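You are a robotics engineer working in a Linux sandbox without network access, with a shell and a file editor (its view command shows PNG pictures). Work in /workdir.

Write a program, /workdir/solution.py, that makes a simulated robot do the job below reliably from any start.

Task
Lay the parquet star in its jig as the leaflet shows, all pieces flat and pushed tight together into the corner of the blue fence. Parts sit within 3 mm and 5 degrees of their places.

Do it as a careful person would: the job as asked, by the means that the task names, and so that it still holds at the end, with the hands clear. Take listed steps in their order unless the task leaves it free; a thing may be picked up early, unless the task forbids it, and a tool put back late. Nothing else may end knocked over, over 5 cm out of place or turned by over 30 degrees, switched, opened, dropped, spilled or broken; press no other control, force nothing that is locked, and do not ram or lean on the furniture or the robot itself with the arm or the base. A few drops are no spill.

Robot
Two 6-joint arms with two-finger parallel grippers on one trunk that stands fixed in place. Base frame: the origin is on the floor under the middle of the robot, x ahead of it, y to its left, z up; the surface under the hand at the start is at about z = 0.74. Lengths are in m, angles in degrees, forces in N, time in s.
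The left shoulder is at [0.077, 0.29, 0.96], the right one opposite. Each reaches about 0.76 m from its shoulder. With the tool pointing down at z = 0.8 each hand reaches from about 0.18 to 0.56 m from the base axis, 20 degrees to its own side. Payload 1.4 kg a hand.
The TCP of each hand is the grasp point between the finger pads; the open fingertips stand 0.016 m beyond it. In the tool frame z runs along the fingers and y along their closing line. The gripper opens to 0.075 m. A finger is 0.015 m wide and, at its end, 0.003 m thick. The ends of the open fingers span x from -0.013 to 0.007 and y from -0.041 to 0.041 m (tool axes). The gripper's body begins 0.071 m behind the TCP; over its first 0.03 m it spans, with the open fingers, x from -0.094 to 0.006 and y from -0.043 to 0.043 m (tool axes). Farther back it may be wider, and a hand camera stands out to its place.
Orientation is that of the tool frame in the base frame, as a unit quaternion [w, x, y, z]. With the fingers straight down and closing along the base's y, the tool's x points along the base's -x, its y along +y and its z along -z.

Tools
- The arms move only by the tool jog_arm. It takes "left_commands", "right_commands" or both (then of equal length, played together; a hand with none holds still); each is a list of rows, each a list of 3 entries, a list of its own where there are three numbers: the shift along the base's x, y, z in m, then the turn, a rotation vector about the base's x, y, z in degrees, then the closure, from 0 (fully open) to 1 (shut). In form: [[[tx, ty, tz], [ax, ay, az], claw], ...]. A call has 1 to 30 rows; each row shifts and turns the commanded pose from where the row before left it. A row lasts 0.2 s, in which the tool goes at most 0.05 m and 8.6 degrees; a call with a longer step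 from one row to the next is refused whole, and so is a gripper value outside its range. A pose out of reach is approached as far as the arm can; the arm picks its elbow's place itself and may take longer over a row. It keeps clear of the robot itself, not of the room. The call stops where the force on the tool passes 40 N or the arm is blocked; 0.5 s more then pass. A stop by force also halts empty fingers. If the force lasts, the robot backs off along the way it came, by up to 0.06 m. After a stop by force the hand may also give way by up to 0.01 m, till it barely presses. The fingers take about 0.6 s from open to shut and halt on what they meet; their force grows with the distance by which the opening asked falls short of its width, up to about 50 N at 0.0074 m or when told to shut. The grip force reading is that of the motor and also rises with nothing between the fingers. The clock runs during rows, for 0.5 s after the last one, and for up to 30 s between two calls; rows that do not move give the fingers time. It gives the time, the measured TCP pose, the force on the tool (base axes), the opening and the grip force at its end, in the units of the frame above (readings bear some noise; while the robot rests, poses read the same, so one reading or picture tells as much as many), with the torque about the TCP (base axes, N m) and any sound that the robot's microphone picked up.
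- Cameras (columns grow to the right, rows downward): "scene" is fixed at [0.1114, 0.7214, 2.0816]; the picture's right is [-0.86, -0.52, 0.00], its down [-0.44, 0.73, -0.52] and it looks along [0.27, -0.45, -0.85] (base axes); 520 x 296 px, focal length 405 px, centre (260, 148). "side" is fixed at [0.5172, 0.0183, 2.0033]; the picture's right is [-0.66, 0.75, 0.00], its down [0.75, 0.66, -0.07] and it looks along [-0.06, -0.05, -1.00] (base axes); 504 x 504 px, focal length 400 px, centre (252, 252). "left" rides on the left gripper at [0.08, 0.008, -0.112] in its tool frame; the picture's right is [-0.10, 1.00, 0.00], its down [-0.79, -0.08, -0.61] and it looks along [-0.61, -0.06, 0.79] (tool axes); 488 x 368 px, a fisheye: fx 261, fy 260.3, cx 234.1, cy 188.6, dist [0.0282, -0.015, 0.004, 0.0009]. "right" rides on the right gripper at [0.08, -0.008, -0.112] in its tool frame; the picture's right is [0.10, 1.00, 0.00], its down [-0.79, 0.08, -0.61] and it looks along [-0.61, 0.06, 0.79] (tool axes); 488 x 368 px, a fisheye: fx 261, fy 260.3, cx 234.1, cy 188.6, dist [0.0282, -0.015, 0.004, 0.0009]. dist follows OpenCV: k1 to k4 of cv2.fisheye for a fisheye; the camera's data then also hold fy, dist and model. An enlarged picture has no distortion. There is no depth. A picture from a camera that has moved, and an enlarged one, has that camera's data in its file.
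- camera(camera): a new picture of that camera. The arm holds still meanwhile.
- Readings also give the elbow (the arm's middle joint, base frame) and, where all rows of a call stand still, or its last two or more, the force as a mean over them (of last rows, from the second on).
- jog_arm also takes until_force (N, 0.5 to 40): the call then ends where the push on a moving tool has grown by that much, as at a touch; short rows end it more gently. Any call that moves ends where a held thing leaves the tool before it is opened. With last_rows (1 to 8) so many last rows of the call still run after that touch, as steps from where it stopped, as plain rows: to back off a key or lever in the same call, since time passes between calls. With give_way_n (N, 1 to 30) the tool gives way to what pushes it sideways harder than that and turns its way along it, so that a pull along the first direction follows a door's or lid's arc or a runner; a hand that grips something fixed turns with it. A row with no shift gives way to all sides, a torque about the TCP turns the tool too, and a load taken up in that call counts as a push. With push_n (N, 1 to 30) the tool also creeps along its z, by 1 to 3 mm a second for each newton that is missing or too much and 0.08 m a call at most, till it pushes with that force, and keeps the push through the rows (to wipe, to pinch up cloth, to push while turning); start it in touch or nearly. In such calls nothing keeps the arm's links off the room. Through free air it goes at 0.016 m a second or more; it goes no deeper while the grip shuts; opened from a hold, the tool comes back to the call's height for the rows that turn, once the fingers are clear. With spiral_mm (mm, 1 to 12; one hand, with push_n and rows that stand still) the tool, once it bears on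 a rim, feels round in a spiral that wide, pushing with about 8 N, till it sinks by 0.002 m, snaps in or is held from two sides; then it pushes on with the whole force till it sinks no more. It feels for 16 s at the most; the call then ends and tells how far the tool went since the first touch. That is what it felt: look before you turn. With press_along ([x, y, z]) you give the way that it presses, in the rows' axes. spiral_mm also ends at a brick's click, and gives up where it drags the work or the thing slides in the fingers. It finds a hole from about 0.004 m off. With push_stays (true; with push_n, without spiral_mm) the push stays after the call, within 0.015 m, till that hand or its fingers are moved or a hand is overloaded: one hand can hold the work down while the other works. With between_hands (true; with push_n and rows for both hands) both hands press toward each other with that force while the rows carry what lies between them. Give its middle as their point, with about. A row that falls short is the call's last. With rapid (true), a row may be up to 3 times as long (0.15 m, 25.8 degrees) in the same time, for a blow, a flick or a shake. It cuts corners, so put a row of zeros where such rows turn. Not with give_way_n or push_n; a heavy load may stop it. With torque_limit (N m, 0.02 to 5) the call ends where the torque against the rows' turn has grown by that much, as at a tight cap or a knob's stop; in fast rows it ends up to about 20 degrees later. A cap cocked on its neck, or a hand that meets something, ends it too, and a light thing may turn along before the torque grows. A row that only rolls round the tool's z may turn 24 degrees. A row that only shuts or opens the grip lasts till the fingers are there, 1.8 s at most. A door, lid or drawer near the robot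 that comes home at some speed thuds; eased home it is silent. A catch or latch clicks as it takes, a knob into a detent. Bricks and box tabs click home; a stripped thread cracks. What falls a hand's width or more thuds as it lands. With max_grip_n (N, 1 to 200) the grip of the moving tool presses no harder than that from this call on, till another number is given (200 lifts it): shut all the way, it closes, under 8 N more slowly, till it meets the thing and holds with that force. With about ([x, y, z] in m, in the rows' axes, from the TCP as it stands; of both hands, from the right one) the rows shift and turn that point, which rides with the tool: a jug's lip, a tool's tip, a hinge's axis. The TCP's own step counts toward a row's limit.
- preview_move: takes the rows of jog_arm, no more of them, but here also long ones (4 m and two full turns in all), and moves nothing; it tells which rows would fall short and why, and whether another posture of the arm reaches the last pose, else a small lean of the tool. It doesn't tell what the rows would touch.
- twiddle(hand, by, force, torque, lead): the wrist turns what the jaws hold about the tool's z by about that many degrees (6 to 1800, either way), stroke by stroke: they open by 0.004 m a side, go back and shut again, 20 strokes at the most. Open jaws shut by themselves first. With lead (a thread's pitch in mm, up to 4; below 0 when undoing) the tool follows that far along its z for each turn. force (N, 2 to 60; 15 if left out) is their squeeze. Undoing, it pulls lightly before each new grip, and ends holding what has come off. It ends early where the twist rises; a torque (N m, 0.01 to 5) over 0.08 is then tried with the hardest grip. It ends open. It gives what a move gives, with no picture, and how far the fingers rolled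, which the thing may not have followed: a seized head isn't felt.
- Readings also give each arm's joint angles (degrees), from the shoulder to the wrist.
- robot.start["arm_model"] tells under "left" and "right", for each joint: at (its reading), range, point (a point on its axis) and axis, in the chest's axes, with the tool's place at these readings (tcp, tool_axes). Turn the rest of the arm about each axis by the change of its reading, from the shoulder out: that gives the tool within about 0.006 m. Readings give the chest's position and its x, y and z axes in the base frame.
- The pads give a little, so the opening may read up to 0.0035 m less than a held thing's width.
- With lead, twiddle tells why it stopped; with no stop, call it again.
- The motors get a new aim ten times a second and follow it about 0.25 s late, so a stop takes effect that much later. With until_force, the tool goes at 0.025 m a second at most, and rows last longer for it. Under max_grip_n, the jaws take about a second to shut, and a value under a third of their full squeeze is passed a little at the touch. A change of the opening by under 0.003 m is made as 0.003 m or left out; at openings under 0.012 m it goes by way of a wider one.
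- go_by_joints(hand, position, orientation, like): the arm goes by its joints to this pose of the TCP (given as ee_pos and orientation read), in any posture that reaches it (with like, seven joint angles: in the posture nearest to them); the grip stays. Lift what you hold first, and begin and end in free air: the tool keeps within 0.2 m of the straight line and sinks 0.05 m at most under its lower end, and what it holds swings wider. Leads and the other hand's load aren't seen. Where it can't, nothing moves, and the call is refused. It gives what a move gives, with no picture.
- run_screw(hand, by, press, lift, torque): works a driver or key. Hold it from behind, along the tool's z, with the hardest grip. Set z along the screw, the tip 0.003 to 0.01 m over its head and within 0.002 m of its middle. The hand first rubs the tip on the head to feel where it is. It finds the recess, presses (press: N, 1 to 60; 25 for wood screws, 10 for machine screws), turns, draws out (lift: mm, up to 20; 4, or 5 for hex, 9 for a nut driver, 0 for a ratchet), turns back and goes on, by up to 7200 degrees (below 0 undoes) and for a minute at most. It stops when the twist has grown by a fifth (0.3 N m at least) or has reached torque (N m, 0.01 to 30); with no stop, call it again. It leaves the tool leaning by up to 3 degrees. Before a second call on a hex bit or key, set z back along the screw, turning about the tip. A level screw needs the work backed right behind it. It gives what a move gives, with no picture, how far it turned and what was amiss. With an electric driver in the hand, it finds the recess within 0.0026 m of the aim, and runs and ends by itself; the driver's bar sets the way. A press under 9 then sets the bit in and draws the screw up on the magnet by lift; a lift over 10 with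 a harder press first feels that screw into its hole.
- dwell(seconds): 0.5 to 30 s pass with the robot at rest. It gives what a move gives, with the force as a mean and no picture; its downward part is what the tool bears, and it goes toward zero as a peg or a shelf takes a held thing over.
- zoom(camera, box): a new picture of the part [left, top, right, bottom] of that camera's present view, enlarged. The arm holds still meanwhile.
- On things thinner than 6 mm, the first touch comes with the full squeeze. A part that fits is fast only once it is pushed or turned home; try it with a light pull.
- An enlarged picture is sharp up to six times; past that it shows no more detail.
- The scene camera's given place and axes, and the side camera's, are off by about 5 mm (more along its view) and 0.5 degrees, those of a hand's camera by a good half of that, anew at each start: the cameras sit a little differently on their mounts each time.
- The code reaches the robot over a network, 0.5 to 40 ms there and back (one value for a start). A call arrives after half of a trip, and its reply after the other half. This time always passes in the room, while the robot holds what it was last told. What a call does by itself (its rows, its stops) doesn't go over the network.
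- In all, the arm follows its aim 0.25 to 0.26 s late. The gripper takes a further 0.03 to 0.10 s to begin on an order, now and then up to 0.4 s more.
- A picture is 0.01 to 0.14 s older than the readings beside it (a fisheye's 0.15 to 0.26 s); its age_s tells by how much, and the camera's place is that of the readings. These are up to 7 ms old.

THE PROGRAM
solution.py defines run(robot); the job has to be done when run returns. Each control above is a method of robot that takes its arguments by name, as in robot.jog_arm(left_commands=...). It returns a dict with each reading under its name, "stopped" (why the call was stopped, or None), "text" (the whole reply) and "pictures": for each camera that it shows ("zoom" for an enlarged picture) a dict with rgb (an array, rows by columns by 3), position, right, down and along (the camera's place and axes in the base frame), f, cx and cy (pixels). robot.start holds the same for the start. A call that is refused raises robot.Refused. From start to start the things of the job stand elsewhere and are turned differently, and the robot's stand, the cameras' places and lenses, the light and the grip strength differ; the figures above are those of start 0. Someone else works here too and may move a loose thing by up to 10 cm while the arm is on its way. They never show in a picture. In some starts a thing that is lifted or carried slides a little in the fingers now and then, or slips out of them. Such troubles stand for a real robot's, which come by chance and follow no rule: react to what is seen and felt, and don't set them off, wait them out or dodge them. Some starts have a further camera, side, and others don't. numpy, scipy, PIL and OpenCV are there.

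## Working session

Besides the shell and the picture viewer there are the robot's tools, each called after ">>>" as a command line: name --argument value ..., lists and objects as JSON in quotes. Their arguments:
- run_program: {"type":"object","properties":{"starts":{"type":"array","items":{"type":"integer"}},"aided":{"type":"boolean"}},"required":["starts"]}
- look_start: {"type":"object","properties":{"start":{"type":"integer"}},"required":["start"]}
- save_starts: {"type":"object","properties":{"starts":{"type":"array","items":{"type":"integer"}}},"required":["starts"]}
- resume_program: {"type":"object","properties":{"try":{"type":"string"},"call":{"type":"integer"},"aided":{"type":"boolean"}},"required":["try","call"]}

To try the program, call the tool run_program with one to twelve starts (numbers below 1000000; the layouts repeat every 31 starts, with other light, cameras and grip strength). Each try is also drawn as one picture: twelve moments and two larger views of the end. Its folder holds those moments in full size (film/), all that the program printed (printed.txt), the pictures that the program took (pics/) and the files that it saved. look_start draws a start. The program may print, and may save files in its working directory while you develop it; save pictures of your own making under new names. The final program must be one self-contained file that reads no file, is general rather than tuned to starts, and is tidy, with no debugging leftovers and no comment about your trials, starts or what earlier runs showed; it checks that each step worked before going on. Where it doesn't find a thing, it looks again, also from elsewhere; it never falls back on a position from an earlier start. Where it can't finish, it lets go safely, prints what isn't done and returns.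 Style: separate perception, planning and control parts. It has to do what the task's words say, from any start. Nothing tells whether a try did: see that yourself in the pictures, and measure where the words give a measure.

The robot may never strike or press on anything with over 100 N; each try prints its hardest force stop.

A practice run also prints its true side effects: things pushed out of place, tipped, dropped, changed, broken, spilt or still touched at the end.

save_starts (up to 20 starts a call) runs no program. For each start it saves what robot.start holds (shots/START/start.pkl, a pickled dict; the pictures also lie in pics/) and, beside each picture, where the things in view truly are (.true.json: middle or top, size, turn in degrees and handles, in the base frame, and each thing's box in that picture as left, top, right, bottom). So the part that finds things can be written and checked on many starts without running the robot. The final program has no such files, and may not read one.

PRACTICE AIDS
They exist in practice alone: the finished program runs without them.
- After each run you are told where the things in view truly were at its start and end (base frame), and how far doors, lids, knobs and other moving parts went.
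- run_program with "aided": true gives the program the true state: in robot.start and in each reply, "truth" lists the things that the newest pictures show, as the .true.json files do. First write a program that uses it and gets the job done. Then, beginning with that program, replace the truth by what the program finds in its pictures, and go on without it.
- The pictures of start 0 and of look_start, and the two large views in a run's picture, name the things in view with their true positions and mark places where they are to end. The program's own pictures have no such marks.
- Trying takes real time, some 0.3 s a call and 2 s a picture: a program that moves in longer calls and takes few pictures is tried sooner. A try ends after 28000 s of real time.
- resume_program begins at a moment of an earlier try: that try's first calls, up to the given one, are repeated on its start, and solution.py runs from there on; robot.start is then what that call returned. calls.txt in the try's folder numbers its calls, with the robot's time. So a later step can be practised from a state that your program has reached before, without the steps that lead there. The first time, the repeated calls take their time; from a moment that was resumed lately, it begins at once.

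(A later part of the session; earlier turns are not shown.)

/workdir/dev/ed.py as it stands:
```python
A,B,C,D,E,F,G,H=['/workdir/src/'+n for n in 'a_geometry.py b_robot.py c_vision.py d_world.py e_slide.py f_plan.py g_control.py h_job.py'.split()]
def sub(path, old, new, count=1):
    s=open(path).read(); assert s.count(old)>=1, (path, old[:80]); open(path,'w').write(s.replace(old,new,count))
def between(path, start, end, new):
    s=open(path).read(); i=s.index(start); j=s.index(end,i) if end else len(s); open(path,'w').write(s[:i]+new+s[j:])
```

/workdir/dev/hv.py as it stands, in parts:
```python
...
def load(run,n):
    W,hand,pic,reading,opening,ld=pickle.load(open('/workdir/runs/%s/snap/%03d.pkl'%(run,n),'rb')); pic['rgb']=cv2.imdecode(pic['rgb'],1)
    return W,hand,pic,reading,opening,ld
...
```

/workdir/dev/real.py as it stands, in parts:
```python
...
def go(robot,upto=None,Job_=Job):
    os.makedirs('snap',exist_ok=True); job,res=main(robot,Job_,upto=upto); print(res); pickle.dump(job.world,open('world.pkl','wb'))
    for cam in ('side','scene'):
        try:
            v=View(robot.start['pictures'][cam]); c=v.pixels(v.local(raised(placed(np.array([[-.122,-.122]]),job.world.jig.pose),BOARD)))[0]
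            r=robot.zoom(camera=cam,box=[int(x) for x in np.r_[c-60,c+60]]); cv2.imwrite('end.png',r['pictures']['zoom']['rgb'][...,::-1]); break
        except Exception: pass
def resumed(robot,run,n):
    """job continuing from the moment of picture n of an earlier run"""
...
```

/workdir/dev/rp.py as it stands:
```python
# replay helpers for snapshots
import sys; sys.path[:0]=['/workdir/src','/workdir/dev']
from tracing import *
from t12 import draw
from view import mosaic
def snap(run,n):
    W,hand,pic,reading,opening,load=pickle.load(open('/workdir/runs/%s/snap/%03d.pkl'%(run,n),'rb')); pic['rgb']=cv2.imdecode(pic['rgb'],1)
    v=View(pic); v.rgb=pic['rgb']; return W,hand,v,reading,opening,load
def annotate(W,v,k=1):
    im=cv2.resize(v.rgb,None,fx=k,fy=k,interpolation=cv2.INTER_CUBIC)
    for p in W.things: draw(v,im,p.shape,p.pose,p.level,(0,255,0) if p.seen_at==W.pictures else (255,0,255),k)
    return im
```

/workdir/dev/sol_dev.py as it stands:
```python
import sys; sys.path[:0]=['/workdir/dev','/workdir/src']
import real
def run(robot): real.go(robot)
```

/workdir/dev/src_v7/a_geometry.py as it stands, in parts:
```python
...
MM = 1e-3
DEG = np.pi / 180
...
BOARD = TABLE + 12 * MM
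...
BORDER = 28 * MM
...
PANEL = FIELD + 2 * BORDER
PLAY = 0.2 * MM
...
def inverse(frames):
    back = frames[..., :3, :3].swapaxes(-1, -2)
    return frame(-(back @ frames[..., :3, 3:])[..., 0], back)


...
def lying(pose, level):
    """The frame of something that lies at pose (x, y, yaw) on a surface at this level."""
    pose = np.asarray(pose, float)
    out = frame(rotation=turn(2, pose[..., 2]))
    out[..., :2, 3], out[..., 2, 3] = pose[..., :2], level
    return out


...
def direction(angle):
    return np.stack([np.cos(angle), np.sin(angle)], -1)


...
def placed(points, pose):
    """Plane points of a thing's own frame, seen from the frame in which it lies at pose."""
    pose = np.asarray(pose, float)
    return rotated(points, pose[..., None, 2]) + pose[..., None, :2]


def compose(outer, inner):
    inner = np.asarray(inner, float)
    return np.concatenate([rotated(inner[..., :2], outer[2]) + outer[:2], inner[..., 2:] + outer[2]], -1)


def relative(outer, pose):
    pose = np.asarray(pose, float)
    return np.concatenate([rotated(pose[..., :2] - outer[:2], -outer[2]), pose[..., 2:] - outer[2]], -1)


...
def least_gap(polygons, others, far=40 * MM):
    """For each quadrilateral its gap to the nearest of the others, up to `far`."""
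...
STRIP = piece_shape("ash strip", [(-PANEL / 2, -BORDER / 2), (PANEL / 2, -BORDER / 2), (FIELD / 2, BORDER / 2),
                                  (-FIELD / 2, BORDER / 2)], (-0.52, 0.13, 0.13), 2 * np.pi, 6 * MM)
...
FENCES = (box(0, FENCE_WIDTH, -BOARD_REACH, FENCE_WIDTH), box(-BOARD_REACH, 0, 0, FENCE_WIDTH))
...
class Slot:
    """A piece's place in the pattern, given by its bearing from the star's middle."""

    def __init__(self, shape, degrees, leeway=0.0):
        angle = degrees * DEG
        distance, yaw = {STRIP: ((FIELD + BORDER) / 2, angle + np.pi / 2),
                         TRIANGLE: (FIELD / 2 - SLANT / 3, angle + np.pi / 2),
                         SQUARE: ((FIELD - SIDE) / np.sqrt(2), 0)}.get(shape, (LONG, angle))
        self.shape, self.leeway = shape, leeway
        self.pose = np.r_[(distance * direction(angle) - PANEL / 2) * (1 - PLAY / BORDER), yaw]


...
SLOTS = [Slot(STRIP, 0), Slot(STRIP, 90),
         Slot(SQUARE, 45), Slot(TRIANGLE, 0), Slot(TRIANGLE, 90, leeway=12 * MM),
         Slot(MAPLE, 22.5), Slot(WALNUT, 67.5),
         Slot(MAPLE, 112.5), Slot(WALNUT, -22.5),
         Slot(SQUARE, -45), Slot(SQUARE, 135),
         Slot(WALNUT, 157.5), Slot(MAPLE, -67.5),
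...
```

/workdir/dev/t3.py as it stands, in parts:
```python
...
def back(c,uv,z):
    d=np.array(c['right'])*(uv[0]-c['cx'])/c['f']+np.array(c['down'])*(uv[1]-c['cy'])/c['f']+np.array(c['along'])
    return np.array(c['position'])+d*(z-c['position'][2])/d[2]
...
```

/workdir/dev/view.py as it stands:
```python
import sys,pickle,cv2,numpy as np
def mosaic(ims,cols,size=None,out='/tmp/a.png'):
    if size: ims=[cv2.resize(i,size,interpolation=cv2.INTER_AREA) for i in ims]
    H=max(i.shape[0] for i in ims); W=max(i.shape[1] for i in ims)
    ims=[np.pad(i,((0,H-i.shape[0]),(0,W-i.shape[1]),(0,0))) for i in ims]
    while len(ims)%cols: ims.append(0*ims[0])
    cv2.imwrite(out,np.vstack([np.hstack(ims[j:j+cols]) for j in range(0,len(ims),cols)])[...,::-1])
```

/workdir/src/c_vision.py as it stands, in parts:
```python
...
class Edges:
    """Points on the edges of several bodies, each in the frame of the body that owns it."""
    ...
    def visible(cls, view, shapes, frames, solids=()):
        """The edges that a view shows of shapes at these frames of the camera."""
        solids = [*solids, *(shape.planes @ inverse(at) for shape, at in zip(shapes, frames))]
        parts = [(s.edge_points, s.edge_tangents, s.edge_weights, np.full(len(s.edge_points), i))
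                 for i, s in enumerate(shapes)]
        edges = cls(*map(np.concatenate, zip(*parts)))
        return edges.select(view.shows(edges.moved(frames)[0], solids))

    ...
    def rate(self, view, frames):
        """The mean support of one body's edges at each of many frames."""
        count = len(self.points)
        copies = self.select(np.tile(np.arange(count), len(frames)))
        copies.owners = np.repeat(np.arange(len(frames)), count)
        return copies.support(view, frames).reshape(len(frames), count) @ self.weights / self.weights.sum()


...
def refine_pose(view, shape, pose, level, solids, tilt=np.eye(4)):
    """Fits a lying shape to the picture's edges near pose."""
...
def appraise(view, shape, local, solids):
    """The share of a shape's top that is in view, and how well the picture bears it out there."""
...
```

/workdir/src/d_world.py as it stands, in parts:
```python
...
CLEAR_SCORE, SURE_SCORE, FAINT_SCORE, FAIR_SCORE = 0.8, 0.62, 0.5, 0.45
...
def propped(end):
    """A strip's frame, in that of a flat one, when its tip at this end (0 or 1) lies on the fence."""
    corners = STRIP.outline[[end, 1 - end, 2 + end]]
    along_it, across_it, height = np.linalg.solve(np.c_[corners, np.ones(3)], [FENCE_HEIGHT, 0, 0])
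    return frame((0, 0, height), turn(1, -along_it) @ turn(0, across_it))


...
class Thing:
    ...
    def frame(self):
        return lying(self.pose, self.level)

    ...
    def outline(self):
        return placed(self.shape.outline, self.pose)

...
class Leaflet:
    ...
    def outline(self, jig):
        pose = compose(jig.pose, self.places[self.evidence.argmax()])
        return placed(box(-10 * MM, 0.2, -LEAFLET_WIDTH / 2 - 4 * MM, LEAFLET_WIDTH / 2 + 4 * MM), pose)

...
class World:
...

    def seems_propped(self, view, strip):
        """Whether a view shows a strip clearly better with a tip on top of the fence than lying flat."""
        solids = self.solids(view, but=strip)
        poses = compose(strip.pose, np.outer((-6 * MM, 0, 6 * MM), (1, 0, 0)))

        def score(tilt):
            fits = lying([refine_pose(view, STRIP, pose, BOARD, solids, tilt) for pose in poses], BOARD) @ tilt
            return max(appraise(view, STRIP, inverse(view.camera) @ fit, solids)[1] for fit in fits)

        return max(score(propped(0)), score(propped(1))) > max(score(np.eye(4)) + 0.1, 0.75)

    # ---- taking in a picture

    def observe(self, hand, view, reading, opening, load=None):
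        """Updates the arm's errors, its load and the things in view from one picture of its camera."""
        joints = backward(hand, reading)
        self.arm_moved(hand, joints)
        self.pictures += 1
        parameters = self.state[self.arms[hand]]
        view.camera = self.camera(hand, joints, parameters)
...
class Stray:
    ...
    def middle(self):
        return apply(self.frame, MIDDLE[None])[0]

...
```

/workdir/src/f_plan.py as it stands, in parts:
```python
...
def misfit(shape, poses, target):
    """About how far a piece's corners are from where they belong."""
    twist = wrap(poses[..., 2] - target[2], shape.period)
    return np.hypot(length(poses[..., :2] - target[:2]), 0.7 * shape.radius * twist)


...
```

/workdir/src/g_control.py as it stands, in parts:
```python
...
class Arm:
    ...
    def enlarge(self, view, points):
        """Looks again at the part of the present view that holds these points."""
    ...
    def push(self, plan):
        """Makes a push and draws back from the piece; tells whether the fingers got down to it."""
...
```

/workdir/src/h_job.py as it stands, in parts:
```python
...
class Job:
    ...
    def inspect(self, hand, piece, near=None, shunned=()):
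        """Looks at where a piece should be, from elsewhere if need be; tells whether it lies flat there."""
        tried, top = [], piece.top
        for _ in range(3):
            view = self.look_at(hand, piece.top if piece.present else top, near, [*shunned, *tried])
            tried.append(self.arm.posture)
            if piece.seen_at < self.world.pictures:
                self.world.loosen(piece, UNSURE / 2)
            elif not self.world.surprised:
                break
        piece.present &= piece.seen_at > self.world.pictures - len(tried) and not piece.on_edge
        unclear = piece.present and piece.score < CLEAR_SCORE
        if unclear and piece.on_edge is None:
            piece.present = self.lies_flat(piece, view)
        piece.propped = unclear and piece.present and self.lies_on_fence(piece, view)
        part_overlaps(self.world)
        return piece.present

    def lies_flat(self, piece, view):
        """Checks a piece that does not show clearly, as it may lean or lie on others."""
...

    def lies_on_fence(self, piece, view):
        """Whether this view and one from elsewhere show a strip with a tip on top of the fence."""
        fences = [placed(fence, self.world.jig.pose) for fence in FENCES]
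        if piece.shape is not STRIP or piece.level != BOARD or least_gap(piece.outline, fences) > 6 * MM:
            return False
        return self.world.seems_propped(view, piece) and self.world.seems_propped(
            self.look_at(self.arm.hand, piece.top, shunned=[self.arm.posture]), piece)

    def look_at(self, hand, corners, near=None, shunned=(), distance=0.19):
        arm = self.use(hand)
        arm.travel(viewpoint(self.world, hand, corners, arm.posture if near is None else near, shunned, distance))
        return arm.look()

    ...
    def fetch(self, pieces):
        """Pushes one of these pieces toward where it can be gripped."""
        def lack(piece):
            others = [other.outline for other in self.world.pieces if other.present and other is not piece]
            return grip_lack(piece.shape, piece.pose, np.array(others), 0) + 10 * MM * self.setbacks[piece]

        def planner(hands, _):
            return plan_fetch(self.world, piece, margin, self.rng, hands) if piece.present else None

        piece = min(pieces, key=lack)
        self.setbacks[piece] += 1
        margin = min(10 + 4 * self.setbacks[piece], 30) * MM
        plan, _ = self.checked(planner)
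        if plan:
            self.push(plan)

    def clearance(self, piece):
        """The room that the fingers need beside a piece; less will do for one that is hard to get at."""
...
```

View /tmp/a.png

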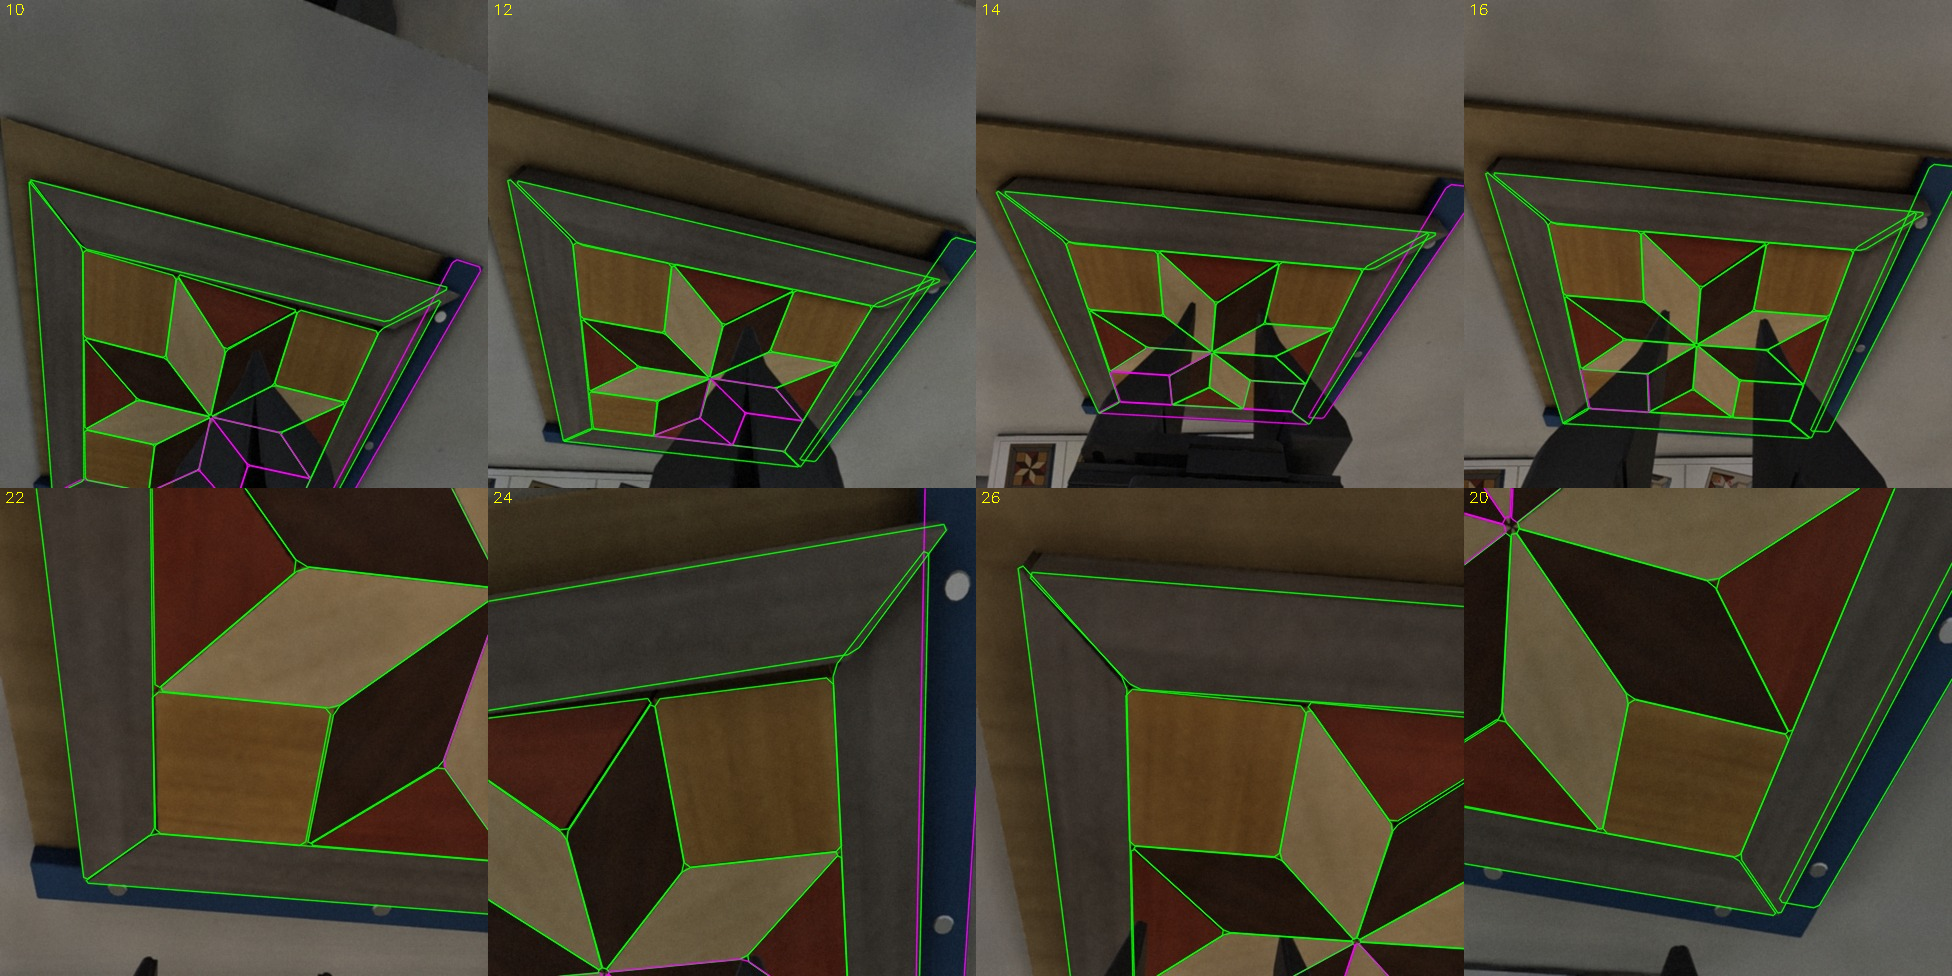

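```bash
cd /workdir/dev; cat > u11.py <<'EOF'
from rp import *
import glob
SH_=np.array(list(itertools.product(np.arange(-8,9,2)*MM,np.arange(-4.5,4.6,1.5)*MM,np.arange(-2.4,2.5,.4)*DEG)))
def scores(W,view,strip):
    solids = W.solids(view, but=strip); poses=compose(strip.pose,SH_); back=inverse(view.camera)
    def score(tilt):
        edges=Edges.visible(view,[STRIP],[back@strip.frame@tilt],solids)
        if len(edges.points)<12: return 0
        start=poses[edges.rate(view,back@lying(poses,BOARD)@tilt).argmax()]
        return appraise(view, STRIP, back@lying(refine_pose(view, STRIP, start, BOARD, solids, tilt),BOARD)@tilt, solids)[1]
    return np.array([score(np.eye(4)),score(propped(0)),score(propped(1))])
if __name__=='__main__':
  for run in sys.argv[1:]:
    ns=sorted(int(f[-7:-4]) for f in glob.glob('/workdir/runs/%s/snap/*.pkl'%run))
    for n in ns[-26:]:
        W,hand,v,reading,opening,ld=snap(run,n)
        if ld: continue
        W.observe(hand,v,reading,opening,ld); row=[]
        for k,sl in (('C',SLOTS[-2]),('D',SLOTS[-1])):
          for p in W.pieces:
            r=relative(W.jig.pose,p.pose)
            if p.shape is STRIP and p.present and misfit(STRIP,r,sl.pose)<.03 and p.seen_at==W.pictures and W.appraise(v,p)[0]>.45:
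                t=time.time(); o=scores(W,v,p); e=r-sl.pose
                row.append('%s sh %.2f sc %.2f | %.2f %+.2f %+.2f'%(k,W.appraise(v,p)[0],p.score,o[0],o[1]-o[0],o[2]-o[0]))
        print(n,hand[0],'Z' if v.fisheye is None else ' ','%4d'%v.focal[0],'   '.join(row))
    print(time.time()-t)
EOF
python u11.py 059_start172 060_start175
```

```text
1 l    261 C sh 1.00 sc 0.80 | 0.84 -0.14 -0.13
2 l Z  391 C sh 1.00 sc 0.92 | 0.91 -0.27 -0.31
3 l    261 C sh 1.00 sc 0.80 | 0.80 -0.16 -0.11   D sh 0.58 sc 0.68 | 0.70 +0.13 +0.09
4 l Z  359 C sh 1.00 sc 0.93 | 0.93 -0.32 -0.18
5 r    261 C sh 1.00 sc 0.85 | 0.87 -0.13 -0.15   D sh 1.00 sc 0.74 | 0.73 +0.13 +0.00
6 r Z  351 C sh 1.00 sc 0.90 | 0.92 -0.20 -0.25   D sh 1.00 sc 0.65 | 0.66 +0.23 +0.13
7 r    261 C sh 1.00 sc 0.86 | 0.88 -0.18 -0.20   D sh 0.73 sc 0.75 | 0.78 +0.11 +0.05
8 r Z  286 C sh 1.00 sc 0.89 | 0.90 -0.22 -0.25   D sh 0.73 sc 0.74 | 0.81 +0.12 +0.07
9 l    261 C sh 0.88 sc 0.90 | 0.91 -0.11 -0.10   D sh 1.00 sc 0.66 | 0.68 +0.09 +0.03
10 l Z  300 C sh 0.88 sc 0.95 | 0.96 -0.24 -0.23   D sh 1.00 sc 0.58 | 0.67 +0.16 +0.09
11 l    261 C sh 1.00 sc 0.82 | 0.81 -0.12 -0.07   D sh 1.00 sc 0.76 | 0.76 +0.11 +0.04
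12 l Z  357 C sh 1.00 sc 0.84 | 0.86 -0.19 -0.26   D sh 1.00 sc 0.73 | 0.72 +0.16 +0.08
13 r    261 C sh 0.81 sc 0.90 | 0.91 -0.23 -0.12   D sh 1.00 sc 0.71 | 0.73 +0.15 +0.08
14 r Z  296 C sh 0.81 sc 0.92 | 0.94 -0.26 -0.28   D sh 1.00 sc 0.69 | 0.70 +0.20 +0.09
15 r    261 C sh 0.88 sc 0.89 | 0.89 -0.10 -0.07   D sh 1.00 sc 0.78 | 0.80 +0.08 +0.05
16 r Z  422 C sh 0.85 sc 0.94 | 0.95 -0.24 -0.21   D sh 1.00 sc 0.76 | 0.75 +0.16 +0.13
17 r    261 C sh 1.00 sc 0.89 | 0.89 -0.18 -0.21   D sh 1.00 sc 0.68 | 0.73 +0.14 -0.01
18 l    261 C sh 0.88 sc 0.91 | 0.91 -0.09 -0.07   D sh 1.00 sc 0.66 | 0.68 +0.08 +0.03
19 l    261 C sh 0.58 sc 0.82 | 0.83 -0.08 -0.15
20 l Z  704 
21 r    261 C sh 0.58 sc 0.79 | 0.79 +0.00 +0.01
22 r Z  748 C sh 0.54 sc 0.94 | 0.94 -0.01 -0.07
23 l    261 C sh 1.00 sc 0.78 | 0.77 -0.09 -0.02   D sh 1.00 sc 0.69 | 0.68 +0.04 -0.01
24 l Z  752 D sh 0.54 sc 0.57 | 0.61 +0.20 +0.14
25 r    261 C sh 0.58 sc 0.89 | 0.88 -0.08 +0.00   D sh 1.00 sc 0.72 | 0.70 +0.16 +0.05
26 r Z  619 C sh 0.58 sc 0.87 | 0.94 -0.26 -0.09   D sh 0.50 sc 0.64 | 0.76 +0.16 +0.07
0.4752202033996582
1 l    261 C sh 1.00 sc 0.82 | 0.82 -0.16 -0.15
2 l Z  454 C sh 1.00 sc 0.88 | 0.90 -0.23 -0.28
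3 l    261 C sh 1.00 sc 0.87 | 0.87 -0.20 -0.27
4 l Z  268 C sh 1.00 sc 0.90 | 0.89 -0.17 -0.26
5 r    261 C sh 1.00 sc 0.77 | 0.78 -0.09 -0.09   D sh 1.00 sc 0.82 | 0.88 -0.12 -0.04
6 r Z  437 C sh 1.00 sc 0.79 | 0.79 -0.15 -0.17   D sh 0.73 sc 0.93 | 0.94 -0.08 -0.15
7 r    261 C sh 1.00 sc 0.74 | 0.74 -0.07 -0.13   D sh 1.00 sc 0.86 | 0.93 -0.22 -0.17
8 r Z  259 C sh 1.00 sc 0.76 | 0.77 -0.13 -0.11   D sh 1.00 sc 0.91 | 0.91 -0.28 -0.21
9 l    261 C sh 0.73 sc 0.92 | 0.93 -0.21 -0.15   D sh 1.00 sc 0.94 | 0.96 -0.13 -0.13
10 l Z  292 C sh 0.73 sc 0.94 | 0.94 -0.23 -0.14   D sh 1.00 sc 0.98 | 0.98 -0.25 -0.24
11 l    261 C sh 0.92 sc 0.87 | 0.87 -0.16 -0.10   D sh 1.00 sc 0.88 | 0.89 -0.07 -0.09
12 l Z  342 C sh 0.92 sc 0.94 | 0.93 -0.23 -0.21   D sh 1.00 sc 0.90 | 0.90 -0.10 -0.09
13 r    261 C sh 0.46 sc 0.84 | 0.85 -0.18 -0.10   D sh 1.00 sc 0.86 | 0.85 -0.09 -0.06
14 r Z  344 C sh 0.46 sc 0.91 | 0.92 -0.20 -0.18   D sh 1.00 sc 0.87 | 0.86 -0.06 -0.05
15 r    261 C sh 1.00 sc 0.80 | 0.81 -0.06 -0.01   D sh 1.00 sc 0.86 | 0.87 -0.13 -0.10
16 r Z  476 D sh 1.00 sc 0.90 | 0.90 -0.23 -0.14
17 r    261 C sh 1.00 sc 0.77 | 0.77 -0.10 -0.10   D sh 1.00 sc 0.86 | 0.87 -0.09 -0.04
18 l    261 C sh 0.73 sc 0.92 | 0.91 -0.18 -0.16   D sh 1.00 sc 0.95 | 0.95 -0.14 -0.14
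19 l    261 C sh 0.69 sc 0.81 | 0.81 -0.22 -0.23
20 l Z  611 
21 r    261 C sh 0.65 sc 0.82 | 0.85 -0.05 -0.07
22 r Z  701 C sh 0.58 sc 0.86 | 0.89 -0.21 -0.36
23 l    261 C sh 1.00 sc 0.75 | 0.80 -0.12 -0.08   D sh 1.00 sc 0.87 | 0.85 -0.12 -0.17
24 l Z  739 D sh 0.54 sc 0.86 | 0.92 -0.20 -0.19
25 r    261 C sh 1.00 sc 0.77 | 0.78 -0.02 -0.01   D sh 1.00 sc 0.91 | 0.91 -0.17 -0.11
26 r Z  743 C sh 0.58 sc 0.96 | 0.97 -0.15 -0.01   D sh 0.50 sc 0.88 | 0.90 -0.14 -0.28
0.45029735565185547
```

```bash
cd /workdir/dev; cat > p4.py <<'EOF'
from ed import *
between(D,'    def seems_propped(','    # ---- taking in a picture','''    def seems_propped(self, view, strip):
        """Whether a view shows a strip better with a tip on top of the fence than lying flat."""
        def score(tilt):
            edges = Edges.visible(view, [STRIP], [back @ strip.frame @ tilt], solids)
            if len(edges.points) < 12:
                return 0.0
            start = poses[edges.rate(view, back @ lying(poses, BOARD) @ tilt).argmax()]
            pose = refine_pose(view, STRIP, start, BOARD, solids, tilt)
            return appraise(view, STRIP, back @ lying(pose, BOARD) @ tilt, solids)[1]

        back, solids = inverse(view.camera), self.solids(view, but=strip)
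        poses = compose(strip.pose, list(itertools.product(
            np.arange(-8, 9, 2) * MM, np.arange(-4.5, 4.6, 1.5) * MM, np.arange(-2.4, 2.5, 0.4) * DEG)))
        flat = score(np.eye(4))
        return flat < 0.85 and max(score(propped(0)), score(propped(1))) > flat + 0.07

''')
sub(H,'''        unclear = piece.present and piece.score < CLEAR_SCORE
        if unclear and piece.on_edge is None:
            piece.present = self.lies_flat(piece, view)
        piece.propped = unclear and piece.present and self.lies_on_fence(piece, view)
''','''        piece.propped = piece.present and self.lies_on_fence(piece, view)
        if piece.present and piece.score < CLEAR_SCORE and piece.on_edge is None:
            piece.present = self.lies_flat(piece, view)
''')
between(H,'    def lies_on_fence(','    def look_at(self','''    def lies_on_fence(self, piece, view):
        """Whether this view and one from elsewhere, both enlarged, show a strip with a tip on top of the fence."""
        def shows_it(whole):
            return self.world.seems_propped(self.arm.enlarge(whole, piece.top), piece)

        fences = [placed(fence, self.world.jig.pose) for fence in FENCES]
        if piece.shape is not STRIP or piece.level != BOARD or least_gap(piece.outline, fences) > 6 * MM:
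            return False
        return shows_it(view) and shows_it(self.look_at(self.arm.hand, piece.top, shunned=[self.arm.posture]))

''')
sub(H,'''        if plan:
            self.push(plan)
        elif hopeless:
''','''        if plan and not plan.piece.propped:
            self.push(plan)
        elif hopeless:
''')
EOF
python p4.py; cd ..; awk 'length>120' src/*.py; cat > solution.py <<'EOF'
import sys; sys.path[:0]=['/workdir/dev','/workdir/src']
import real,os
def run(robot):
    st=os.getcwd().split('_')[-1]; n={'start172':148,'start175':150}[st]
    real.go(robot,Job_=real.resumed(robot,'055_'+st,n))
EOF
```

```text
(no output)
```

>>> resume_program --try "055_start172" --call 649

```text
start 172: the program ran to its end; ended at 2241 s after 150 calls; force stops 0; side effects: none; picture: runs/061_start172/film.png
truly, at the start (base frame, m): maple diamond middle [0.278, 0.115, 0.749], turned -72.0 degrees; walnut diamond middle [0.483, -0.143, 0.749], turned 63.0 degrees; maple diamond middle [0.309, 0.313, 0.749], turned -173.0 degrees; walnut diamond middle [0.381, -0.183, 0.749], turned -92.0 degrees; maple diamond middle [0.298, -0.185, 0.749], turned 114.0 degrees; walnut diamond middle [0.314, 0.534, 0.749], turned 57.0 degrees; maple diamond middle [0.35, -0.289, 0.749], turned 171.0 degrees; walnut diamond middle [0.389, 0.389, 0.749], turned -16.0 degrees; oak square middle [0.429, 0.245, 0.749], turned -91.0 degrees; cherry triangle middle [0.429, 0.463, 0.749], turned -179.0 degrees; ash border strip middle [0.565, 0.355, 0.749], turned -90.0 degrees; oak square middle [0.285, -0.052, 0.749], turned -127.0 degrees; cherry triangle middle [0.603, -0.461, 0.749], turned 29.0 degrees; ash border strip middle [0.565, -0.255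, 0.749], turned -90.0 degrees; oak square middle [0.503, 0.346, 0.749], turned -104.0 degrees; cherry triangle middle [0.49, 0.545, 0.749], turned -91.0 degrees
truly, at the end (base frame, m): maple diamond middle [0.425, 0.032, 0.761], turned -158.0 degrees; walnut diamond middle [0.425, 0.071, 0.761], turned -22.0 degrees; maple diamond middle [0.452, 0.098, 0.761], turned 113.0 degrees; walnut diamond middle [0.452, 0.005, 0.761], turned -113.0 degrees; maple diamond middle [0.518, 0.071, 0.761], turned -158.0 degrees; walnut diamond middle [0.491, 0.098, 0.761], turned -112.0 degrees; maple diamond middle [0.491, 0.005, 0.761], turned -68.0 degrees; walnut diamond middle [0.518, 0.032, 0.761], turned -23.0 degrees; oak square middle [0.405, -0.014, 0.761], turned 179.0 degrees; cherry triangle middle [0.471, 0.125, 0.761], turned -180.0 degrees; ash border strip middle [0.578, 0.051, 0.761], turned 90.0 degrees; oak square middle [0.405, 0.117, 0.761], turned -180.0 degrees; cherry triangle middle [0.396, 0.051, 0.761], turned -90.0 degrees; ash border strip middle [0.471, 0.158, 0.761], turned 180.0 degrees; oak square middle [0.537, 0.117, 0.761], turned -90.0 degrees; cherry triangle middle [0.545, 0.051, 0.761], turned 90.0 degrees
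DONE {'anew': 1, 'carry': 1, 'push': 7} cpu 58 max err 1.2
```

>>> resume_program --try "055_start175" --call 722

```text
start 175: the program ran to its end; ended at 2246 s after 72 calls; force stops 0; side effects: none; picture: runs/062_start175/film.png
truly, at the start (base frame, m): maple diamond middle [0.302, 0.331, 0.749], turned -120.0 degrees; walnut diamond middle [0.388, -0.125, 0.749], turned -76.0 degrees; maple diamond middle [0.382, 0.35, 0.749], turned -89.0 degrees; walnut diamond middle [0.303, 0.02, 0.749], turned 65.0 degrees; maple diamond middle [0.269, -0.241, 0.749], turned -119.0 degrees; walnut diamond middle [0.345, 0.474, 0.749], turned 179.0 degrees; maple diamond middle [0.38, -0.218, 0.749], turned 3.0 degrees; walnut diamond middle [0.574, 0.607, 0.749], turned 6.0 degrees; oak square middle [0.477, 0.305, 0.749], turned -92.0 degrees; cherry triangle middle [0.419, 0.598, 0.749], turned -151.0 degrees; ash border strip middle [0.564, 0.419, 0.749], turned -95.0 degrees; oak square middle [0.487, -0.107, 0.749], turned -81.0 degrees; cherry triangle middle [0.474, -0.291, 0.749], turned -163.0 degrees; ash border strip middle [0.563, -0.27, 0.749], turned -89.0 degrees; oak square middle [0.492, 0.393, 0.749], turned -82.0 degrees; cherry triangle middle [0.755, 0.471, 0.749], turned -168.0 degrees
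truly, at the end (base frame, m): maple diamond middle [0.452, 0.148, 0.761], turned 113.0 degrees; walnut diamond middle [0.424, 0.121, 0.761], turned -22.0 degrees; maple diamond middle [0.518, 0.121, 0.761], turned 22.0 degrees; walnut diamond middle [0.452, 0.055, 0.761], turned 67.0 degrees; maple diamond middle [0.425, 0.082, 0.761], turned -158.0 degrees; walnut diamond middle [0.518, 0.082, 0.761], turned 157.0 degrees; maple diamond middle [0.491, 0.055, 0.761], turned 112.0 degrees; walnut diamond middle [0.491, 0.148, 0.761], turned -112.0 degrees; oak square middle [0.537, 0.036, 0.761], turned -90.0 degrees; cherry triangle middle [0.545, 0.101, 0.761], turned 90.0 degrees; ash border strip middle [0.578, 0.101, 0.761], turned 90.0 degrees; oak square middle [0.406, 0.167, 0.761], turned 0.0 degrees; cherry triangle middle [0.471, 0.175, 0.761], turned -180.0 degrees; ash border strip middle [0.471, 0.208, 0.761], turned 180.0 degrees; oak square middle [0.537, 0.167, 0.761], turned -90.0 degrees; cherry triangle middle [0.397, 0.101, 0.761], turned -90.0 degrees
DONE {'push': 1} cpu 20 max err 1.5
```

```bash
cd /workdir; grep -v "=====\|lower True\|stroke" runs/061_start172/log.txt | cut -c1-220;  grep -v "=====\|lower True\|stroke\|pic " runs/062_start175/log.txt | cut -c1-330; cd dev; python audit.py ../runs/061_start172 ../runs/062_start175 2>&1 | tail -3; ls ../runs/061*/end.png
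```

```text
  10       pic 1 l tip [1.11 0.8  0.55] seen 11 0.85  r13 moved 4
  11       pic 2 l tip [-0.2  -0.13 -0.06] seen 11 0.87  
  12       PROPPED r13 0.49
  15       pic 3 l tip [-0.7   0.17 -1.45] seen 15 0.86 J0.58 r13 moved 6
  16       pic 4 l tip [-0.01  0.49 -0.07] seen 15 0.89 J0.63 
  17       PROPPED r13 0.62
  19 ANEW D C(-0.3,-0.1,-0.7) D(-15.9,-0.6,-0.7)
  20 CARRY left r13 (354,53,-90) (354,54,758 h-90 t12 r0) open 39 -> (-247,-127,-90) final cost 2.1
  25     shut 27.0
  25     picked True 27.0
  28       pic 5 l tip [-0.22  0.48  1.27] seen 17 0.90  held 0.90 [ 0.02  0.16 -3.28] 2.0
  34       pic 6 l tip [ 0.31 -1.95 -0.29] seen 10 0.85  
  35       pic 7 l tip [-0.24 -0.27 -0.21] seen 10 0.89  
  36       unpropped r13 0.85
  36    carried True off [-3.78  3.83] -0.1
  38 PUSH left r13 (347,51,-89) (307,75,758 h1 t-6 r0) open 75 by [34.  6.] gain 20.6 expect (369,53,-90)
  44       pic 8 l tip [ 0.22  0.71 -0.15] seen 14 0.88  r13 moved 4
  45       pic 9 l tip [-0.03 -0.12 -0.52] seen 14 0.91  
  46       unpropped r13 0.85
  46    pushed (366,53,-89) miss [-2.85  0.25] 0.8 | D(-3.3,-0.2,0.6)
  58       pic 10 r tip [-3.41  1.3   0.33] seen 13 0.88  
  60       pic 11 r tip [-0.19  0.04 -0.33] seen 13 0.93  
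  60       unpropped r13 0.87
  62 PUSH right r13 (367,53,-89) (337,73,759 h55 t10 r0) open 0 by [13.  9.] gain 1.5 expect (369,53,-90)
  71       pic 12 r tip [-1.86  1.45 -0.12] seen 14 0.90  
  72       pic 13 r tip [-0.5   0.43 -0.38] seen 14 0.92  
  73       unpropped r13 0.85
  73    pushed (368,53,-88) miss [-1.09  0.32] 1.3 | C(-0.5,-1.5,0.3) D(-1.6,-0.1,0.9)
  86       pic 14 l tip [0.85 1.29 0.51] seen 19 0.86 J0.66 
  88       pic 15 l tip [-0.26  0.05  0.13] seen 16 0.92  
  88       unpropped r13 0.87
  90 PUSH left r13 (368,52,-89) (327,136,759 h-32 t-11 r0) open 0 by [12. 10.] gain 0.9 expect (370,53,-89)
  99       pic 16 l tip [ 0.49 -0.42 -0.05] seen 18 0.87 J0.66 
 100       pic 17 l tip [-0.02 -0.08 -0.09] seen 16 0.93  
 101       unpropped r13 0.87
 101    pushed (369,53,-89) miss [-0.95  0.2 ] 0.6 | C(-0.7,-1.6,0.4) D(-1.1,-0.2,0.8)
 103 PUSH left r13 (369,53,-89) (333,156,758 h-33 t7 r0) open 0 by [12.  7.] gain 0.6 expect (370,53,-89)
 112       pic 18 l tip [0.51 0.29 0.33] seen 19 0.86 J0.64 
 113       pic 19 l tip [-0.05 -0.01  0.14] seen 17 0.94  
 114       unpropped r13 0.88
 114    pushed (369,53,-89) miss [-0.81  0.16] 0.6 | T3(-0.6,-0.8,-0.5) C(-0.7,-1.6,0.4) D(-0.9,-0.2,0.6)
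 116 PUSH left r13 (369,53,-89) (349,-75,758 h-33 t1 r0) open 0 by [ 3. 12.] gain 0.6 expect (369,53,-89)
 124       pic 20 l tip [-0.86 -1.32 -0.53] seen 18 0.86 J0.67 
 126       pic 21 l tip [-0.63 -0.65 -0.15] seen 16 0.93  
 126       unpropped r13 0.88
 126    pushed (369,52,-89) miss [ 0.11 -0.85] -0.0 | C(-0.5,-1.4,0.2) D(-1.1,-1.0,0.3)
 134       pic 22 r tip [ 3.74 -2.78  0.4 ] seen 19 0.86 J0.75 
 136       pic 23 r tip [ 0.3   0.02 -0.41] seen 19 0.91 J0.72 
 136       unpropped r3 0.92
 147       pic 24 l tip [1.01 1.13 0.08] seen 15 0.90  
 148       pic 25 l tip [ 0.   -0.06 -0.46] seen 15 0.91  
 148       unpropped r13 0.92
 152       pic 26 l tip [-1.84 -1.07 -0.07] seen 15 0.87 J0.73 
 153       pic 27 l tip [ 0.39 -0.17 -0.18] seen 10 0.91 J0.79 
 163       pic 28 r tip [-2.48  0.66  0.07] seen 18 0.89 J0.84 
 165       pic 29 r tip [-0.27 -0.22  0.08] seen 8 0.90  
 172       pic 30 l tip [ 1.    1.55 -0.06] seen 20 0.85 J0.76 
 173       pic 31 l tip [-0.25  0.02  0.33] seen 9 0.95  
 181       pic 32 r tip [-0.57  0.59  0.02] seen 20 0.85 J0.65 
 182       pic 33 r tip [-0.37 -0.24  0.06] seen 11 0.93  
 182 REVIEW A(0.1,-1.2,0.0) T3(-0.9,-1.1,0.1) C(-0.7,-1.2,-0.1) D(-1.5,-0.4,0.2)
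 184 PUSH right r3 (477,-54,1) (512,-80,760 h25 t20 r0) open 0 by [ 7. 12.] gain 0.8 expect (477,-53,1)
 193       pic 34 r tip [ 2.52 -1.07  0.1 ] seen 18 0.88  
 194       pic 35 r tip [ 0.28 -0.34 -0.12] seen 18 0.91  
 194       unpropped r3 0.88
 194    pushed (478,-53,0) miss [ 0.43 -0.22] -0.4 | T4(-1.8,-0.4,-0.3) D(-2.2,-0.4,0.0)
 205       pic 36 l tip [-0.59  0.66  0.08] seen 13 0.88  
 207       pic 37 l tip [-0.27  0.05 -0.16] seen 13 0.92  
 207       unpropped r13 0.85
 209 PUSH left r13 (368,53,-89) (343,108,758 h-85 t-7 r0) open 0 by [13.  9.] gain 1.4 expect (369,53,-89)
 219       pic 38 l tip [-0.4  -1.62  0.06] seen 18 0.83 J0.63 
 220       pic 39 l tip [-0.56 -0.19  0.3 ] seen 16 0.92  
 221       unpropped r13 0.83
 221    pushed (369,53,-89) miss [-0.1   0.09] 0.2 | C(-0.6,-1.2,0.2)
 231       pic 40 r tip [-0.02  0.2  -0.12] seen 17 0.87 J0.70 
 232       pic 41 r tip [ 0.09 -0.02 -0.22] seen 19 0.88 J0.71 
 233       unpropped r3 0.87
 242       pic 42 l tip [ 1.33  1.01 -0.79] seen 15 0.90  
 244       pic 43 l tip [ 0.05 -0.08 -0.19] seen 15 0.91  
 244       unpropped r13 0.92
 247       pic 44 l tip [-1.64 -1.77  0.01] seen 15 0.87 J0.78 
 248       pic 45 l tip [ 0.36 -0.32 -0.18] seen 10 0.92 J0.76 
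 257       pic 46 r tip [-2.3   0.37  0.09] seen 18 0.89 J0.86 
 258       pic 47 r tip [-0.16 -0.17 -0.23] seen 8 0.87  
 266       pic 48 l tip [ 1.26  1.85 -0.18] seen 20 0.84 J0.74 
 267       pic 49 l tip [-0.26  0.23  0.12] seen 9 0.95  
 274       pic 50 r tip [-0.27  0.78  0.29] seen 20 0.84 J0.68 
 275       pic 51 r tip [-0.15  0.05 -0.06] seen 11 0.93  
 275 REVIEW T3(-1.0,-0.7,-0.5) D(-1.0,-0.4,0.0)
 275 DONE {'anew': 1, 'carry': 1, 'push': 7} cpu 58
 275 A(0.1,-0.4,0.0) B(-0.5,0.1,0.0) S1(0.2,0.2,0.0) T1(0.1,0.2,-0.2) T2(0.3,0.2,-0.0) D1(0.2,0.2,-0.2) D2(0.2,0.3,-0.0) D4(0.3,0.3,0.0) D3(0.3,0.3,-0.2) S2(0.2,-0.3,-0.1) S3(0.4,0.2,-0.0) D6(0.3,0.2,-0.0) D5(0.2,0.5,-0.
   8       unpropped r5 0.82
  18       unpropped r15 0.98
  49 REVIEW A(0.1,-1.6,0.0) C(-2.2,-0.1,-0.1) D(-2.7,-0.6,-0.8)
  61       unpropped r5 0.93
  62 PUSH left r15 (348,105,-90) (328,-10,759 h-89 t-13 r0) open 0 by [15.  4.] gain 3.0 expect (350,105,-89)
  70       unpropped r15 0.97
  70    pushed (350,105,-89) miss [-0.    0.02] 0.1 | C(-0.7,-1.2,0.1) D(-1.1,-0.3,0.3)
  81       unpropped r5 0.81
  89       unpropped r15 0.98
 116 REVIEW A(0.1,-1.2,0.0) C(-0.9,-1.2,0.0) D(-1.0,-0.4,-0.0)
 116 DONE {'push': 1} cpu 20
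 116 A(0.1,-1.2,0.0) B(-0.4,-0.0,-0.1) S1(0.1,0.0,-0.1) T1(0.1,0.1,-0.0) T2(0.3,-0.0,0.0) D1(0.2,0.1,-0.0) D2(0.1,0.0,0.0) D4(0.3,0.2,0.0) D3(0.2,0.2,-0.0) S2(0.1,0.3,-0.0) S3(-0.8,0.1,-0.1) D6(0.4,0.2,-0.1) D5(0.2,0.4,-0.0) D8(0.3,0.3,-0.2) D7(0.2,0.4,-0.2) S4(0.2,0.4,-0.2) T3(0.1,0.5,-0.2) T4(0.2,0.1,-0.3) C(-0.9,-1.2,0.0) D(-
  im=np.clip(im.astype(np.float32)*110/np.median(im[100:700,100:700])*.8,0,255).astype(np.uint8)
../runs/061_start172 0.935
../runs/062_start175 0.896ls: cannot access '../runs/061*/end.png': No such file or directory
```

```bash
cd /workdir/dev; cat > corners.py <<'EOF'
# mosaic of the last four enlarged hand pictures (the review's corners) of each run
import sys,glob,json,cv2,numpy as np
rows=[]
for d in sys.argv[1:]:
    fs=[f for f in sorted(glob.glob(d+'/pics/*_zoom.json'),key=lambda f:int(f.split('/')[-1].split('_')[0])) if json.load(open(f))['position'][2]<1.4][-4:]
    ims=[cv2.resize(cv2.imread(f[:-4]+'png'),(488,488)) for f in fs]
    ims=[np.clip(i.astype(np.float32)*95/np.median(i),0,255).astype(np.uint8) for i in ims]
    row=np.hstack(ims); cv2.putText(row,d.rstrip('/').split('/')[-1],(5,20),0,.7,(0,255,255),2); rows.append(row)
cv2.imwrite('/tmp/a.png',np.vstack(rows))
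EOF
python corners.py ../runs/061_start172 ../runs/062_start175; cp sol_dev.py ../solution.py
```

```text
(no output)
```

View /tmp/a.png

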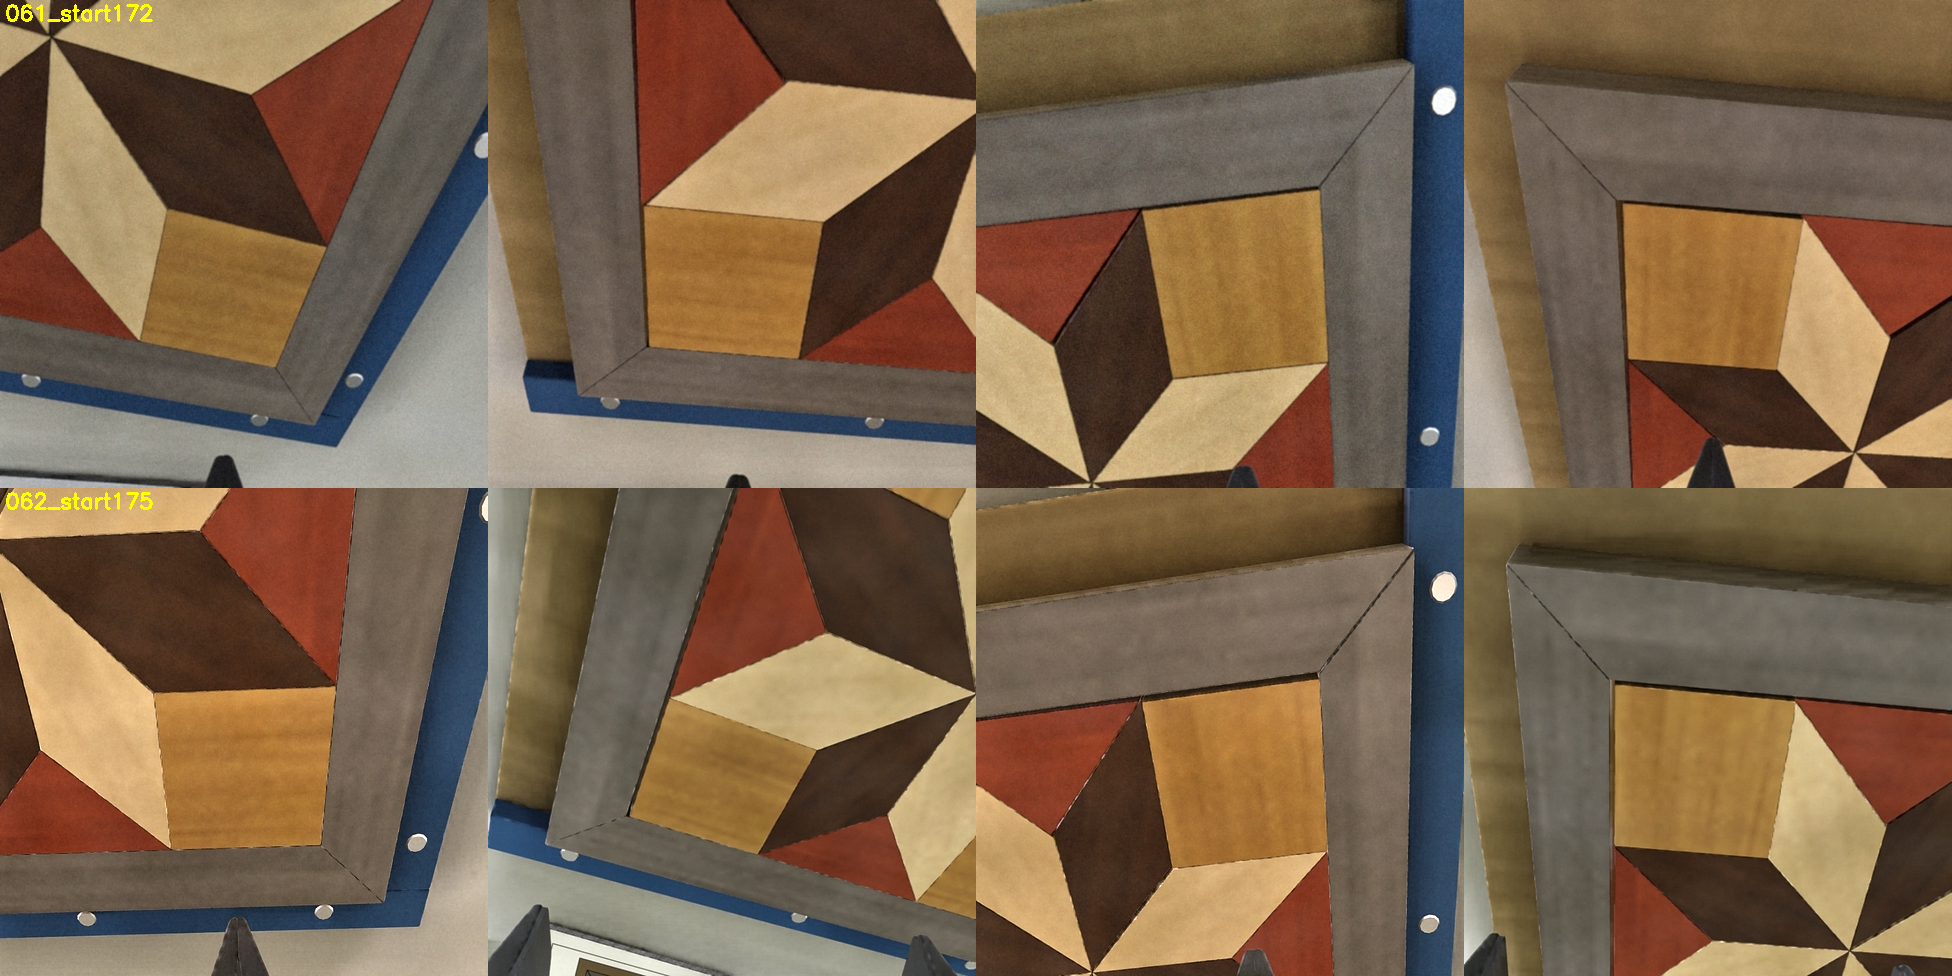

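```bash
cd /workdir/dev; cat > p5.py <<'EOF'
from ed import *
sub(A,'''    """A piece's place in the pattern, given by its bearing from the star's middle."""
''','''    """A piece's place in the pattern, given by its bearing from the star's middle.

    Pushed tight, the field loses the play between its pieces, and the border closes at its mitres.
    """
''')
sub(A,'''        self.shape, self.leeway = shape, leeway
        self.pose = np.r_[(distance * direction(angle) - PANEL / 2) * (1 - PLAY / BORDER), yaw]
''','''        scale = np.ptp(STRIP.outline[:, 0]) / PANEL if shape is STRIP else 1 - PLAY / BORDER
        self.shape, self.leeway = shape, leeway
        self.pose = np.r_[(distance * direction(angle) - PANEL / 2) * scale, yaw]
''')
EOF
python p5.py; python -c "
import sys; sys.path[:0]=['../src']
from h_job import *
print([ (s.pose[:2]*1e3).round(1) for s in SLOTS if s.shape is STRIP])"; rm -rf src_v8; cp -r ../src src_v8; cat ../solution.py
```

```text
[array([ -13.9, -121.4]), array([-121.4,  -13.9]), array([-121.4, -228.9]), array([-228.9, -121.4])]
import sys; sys.path[:0]=['/workdir/dev','/workdir/src']
import real
def run(robot): real.go(robot)
```

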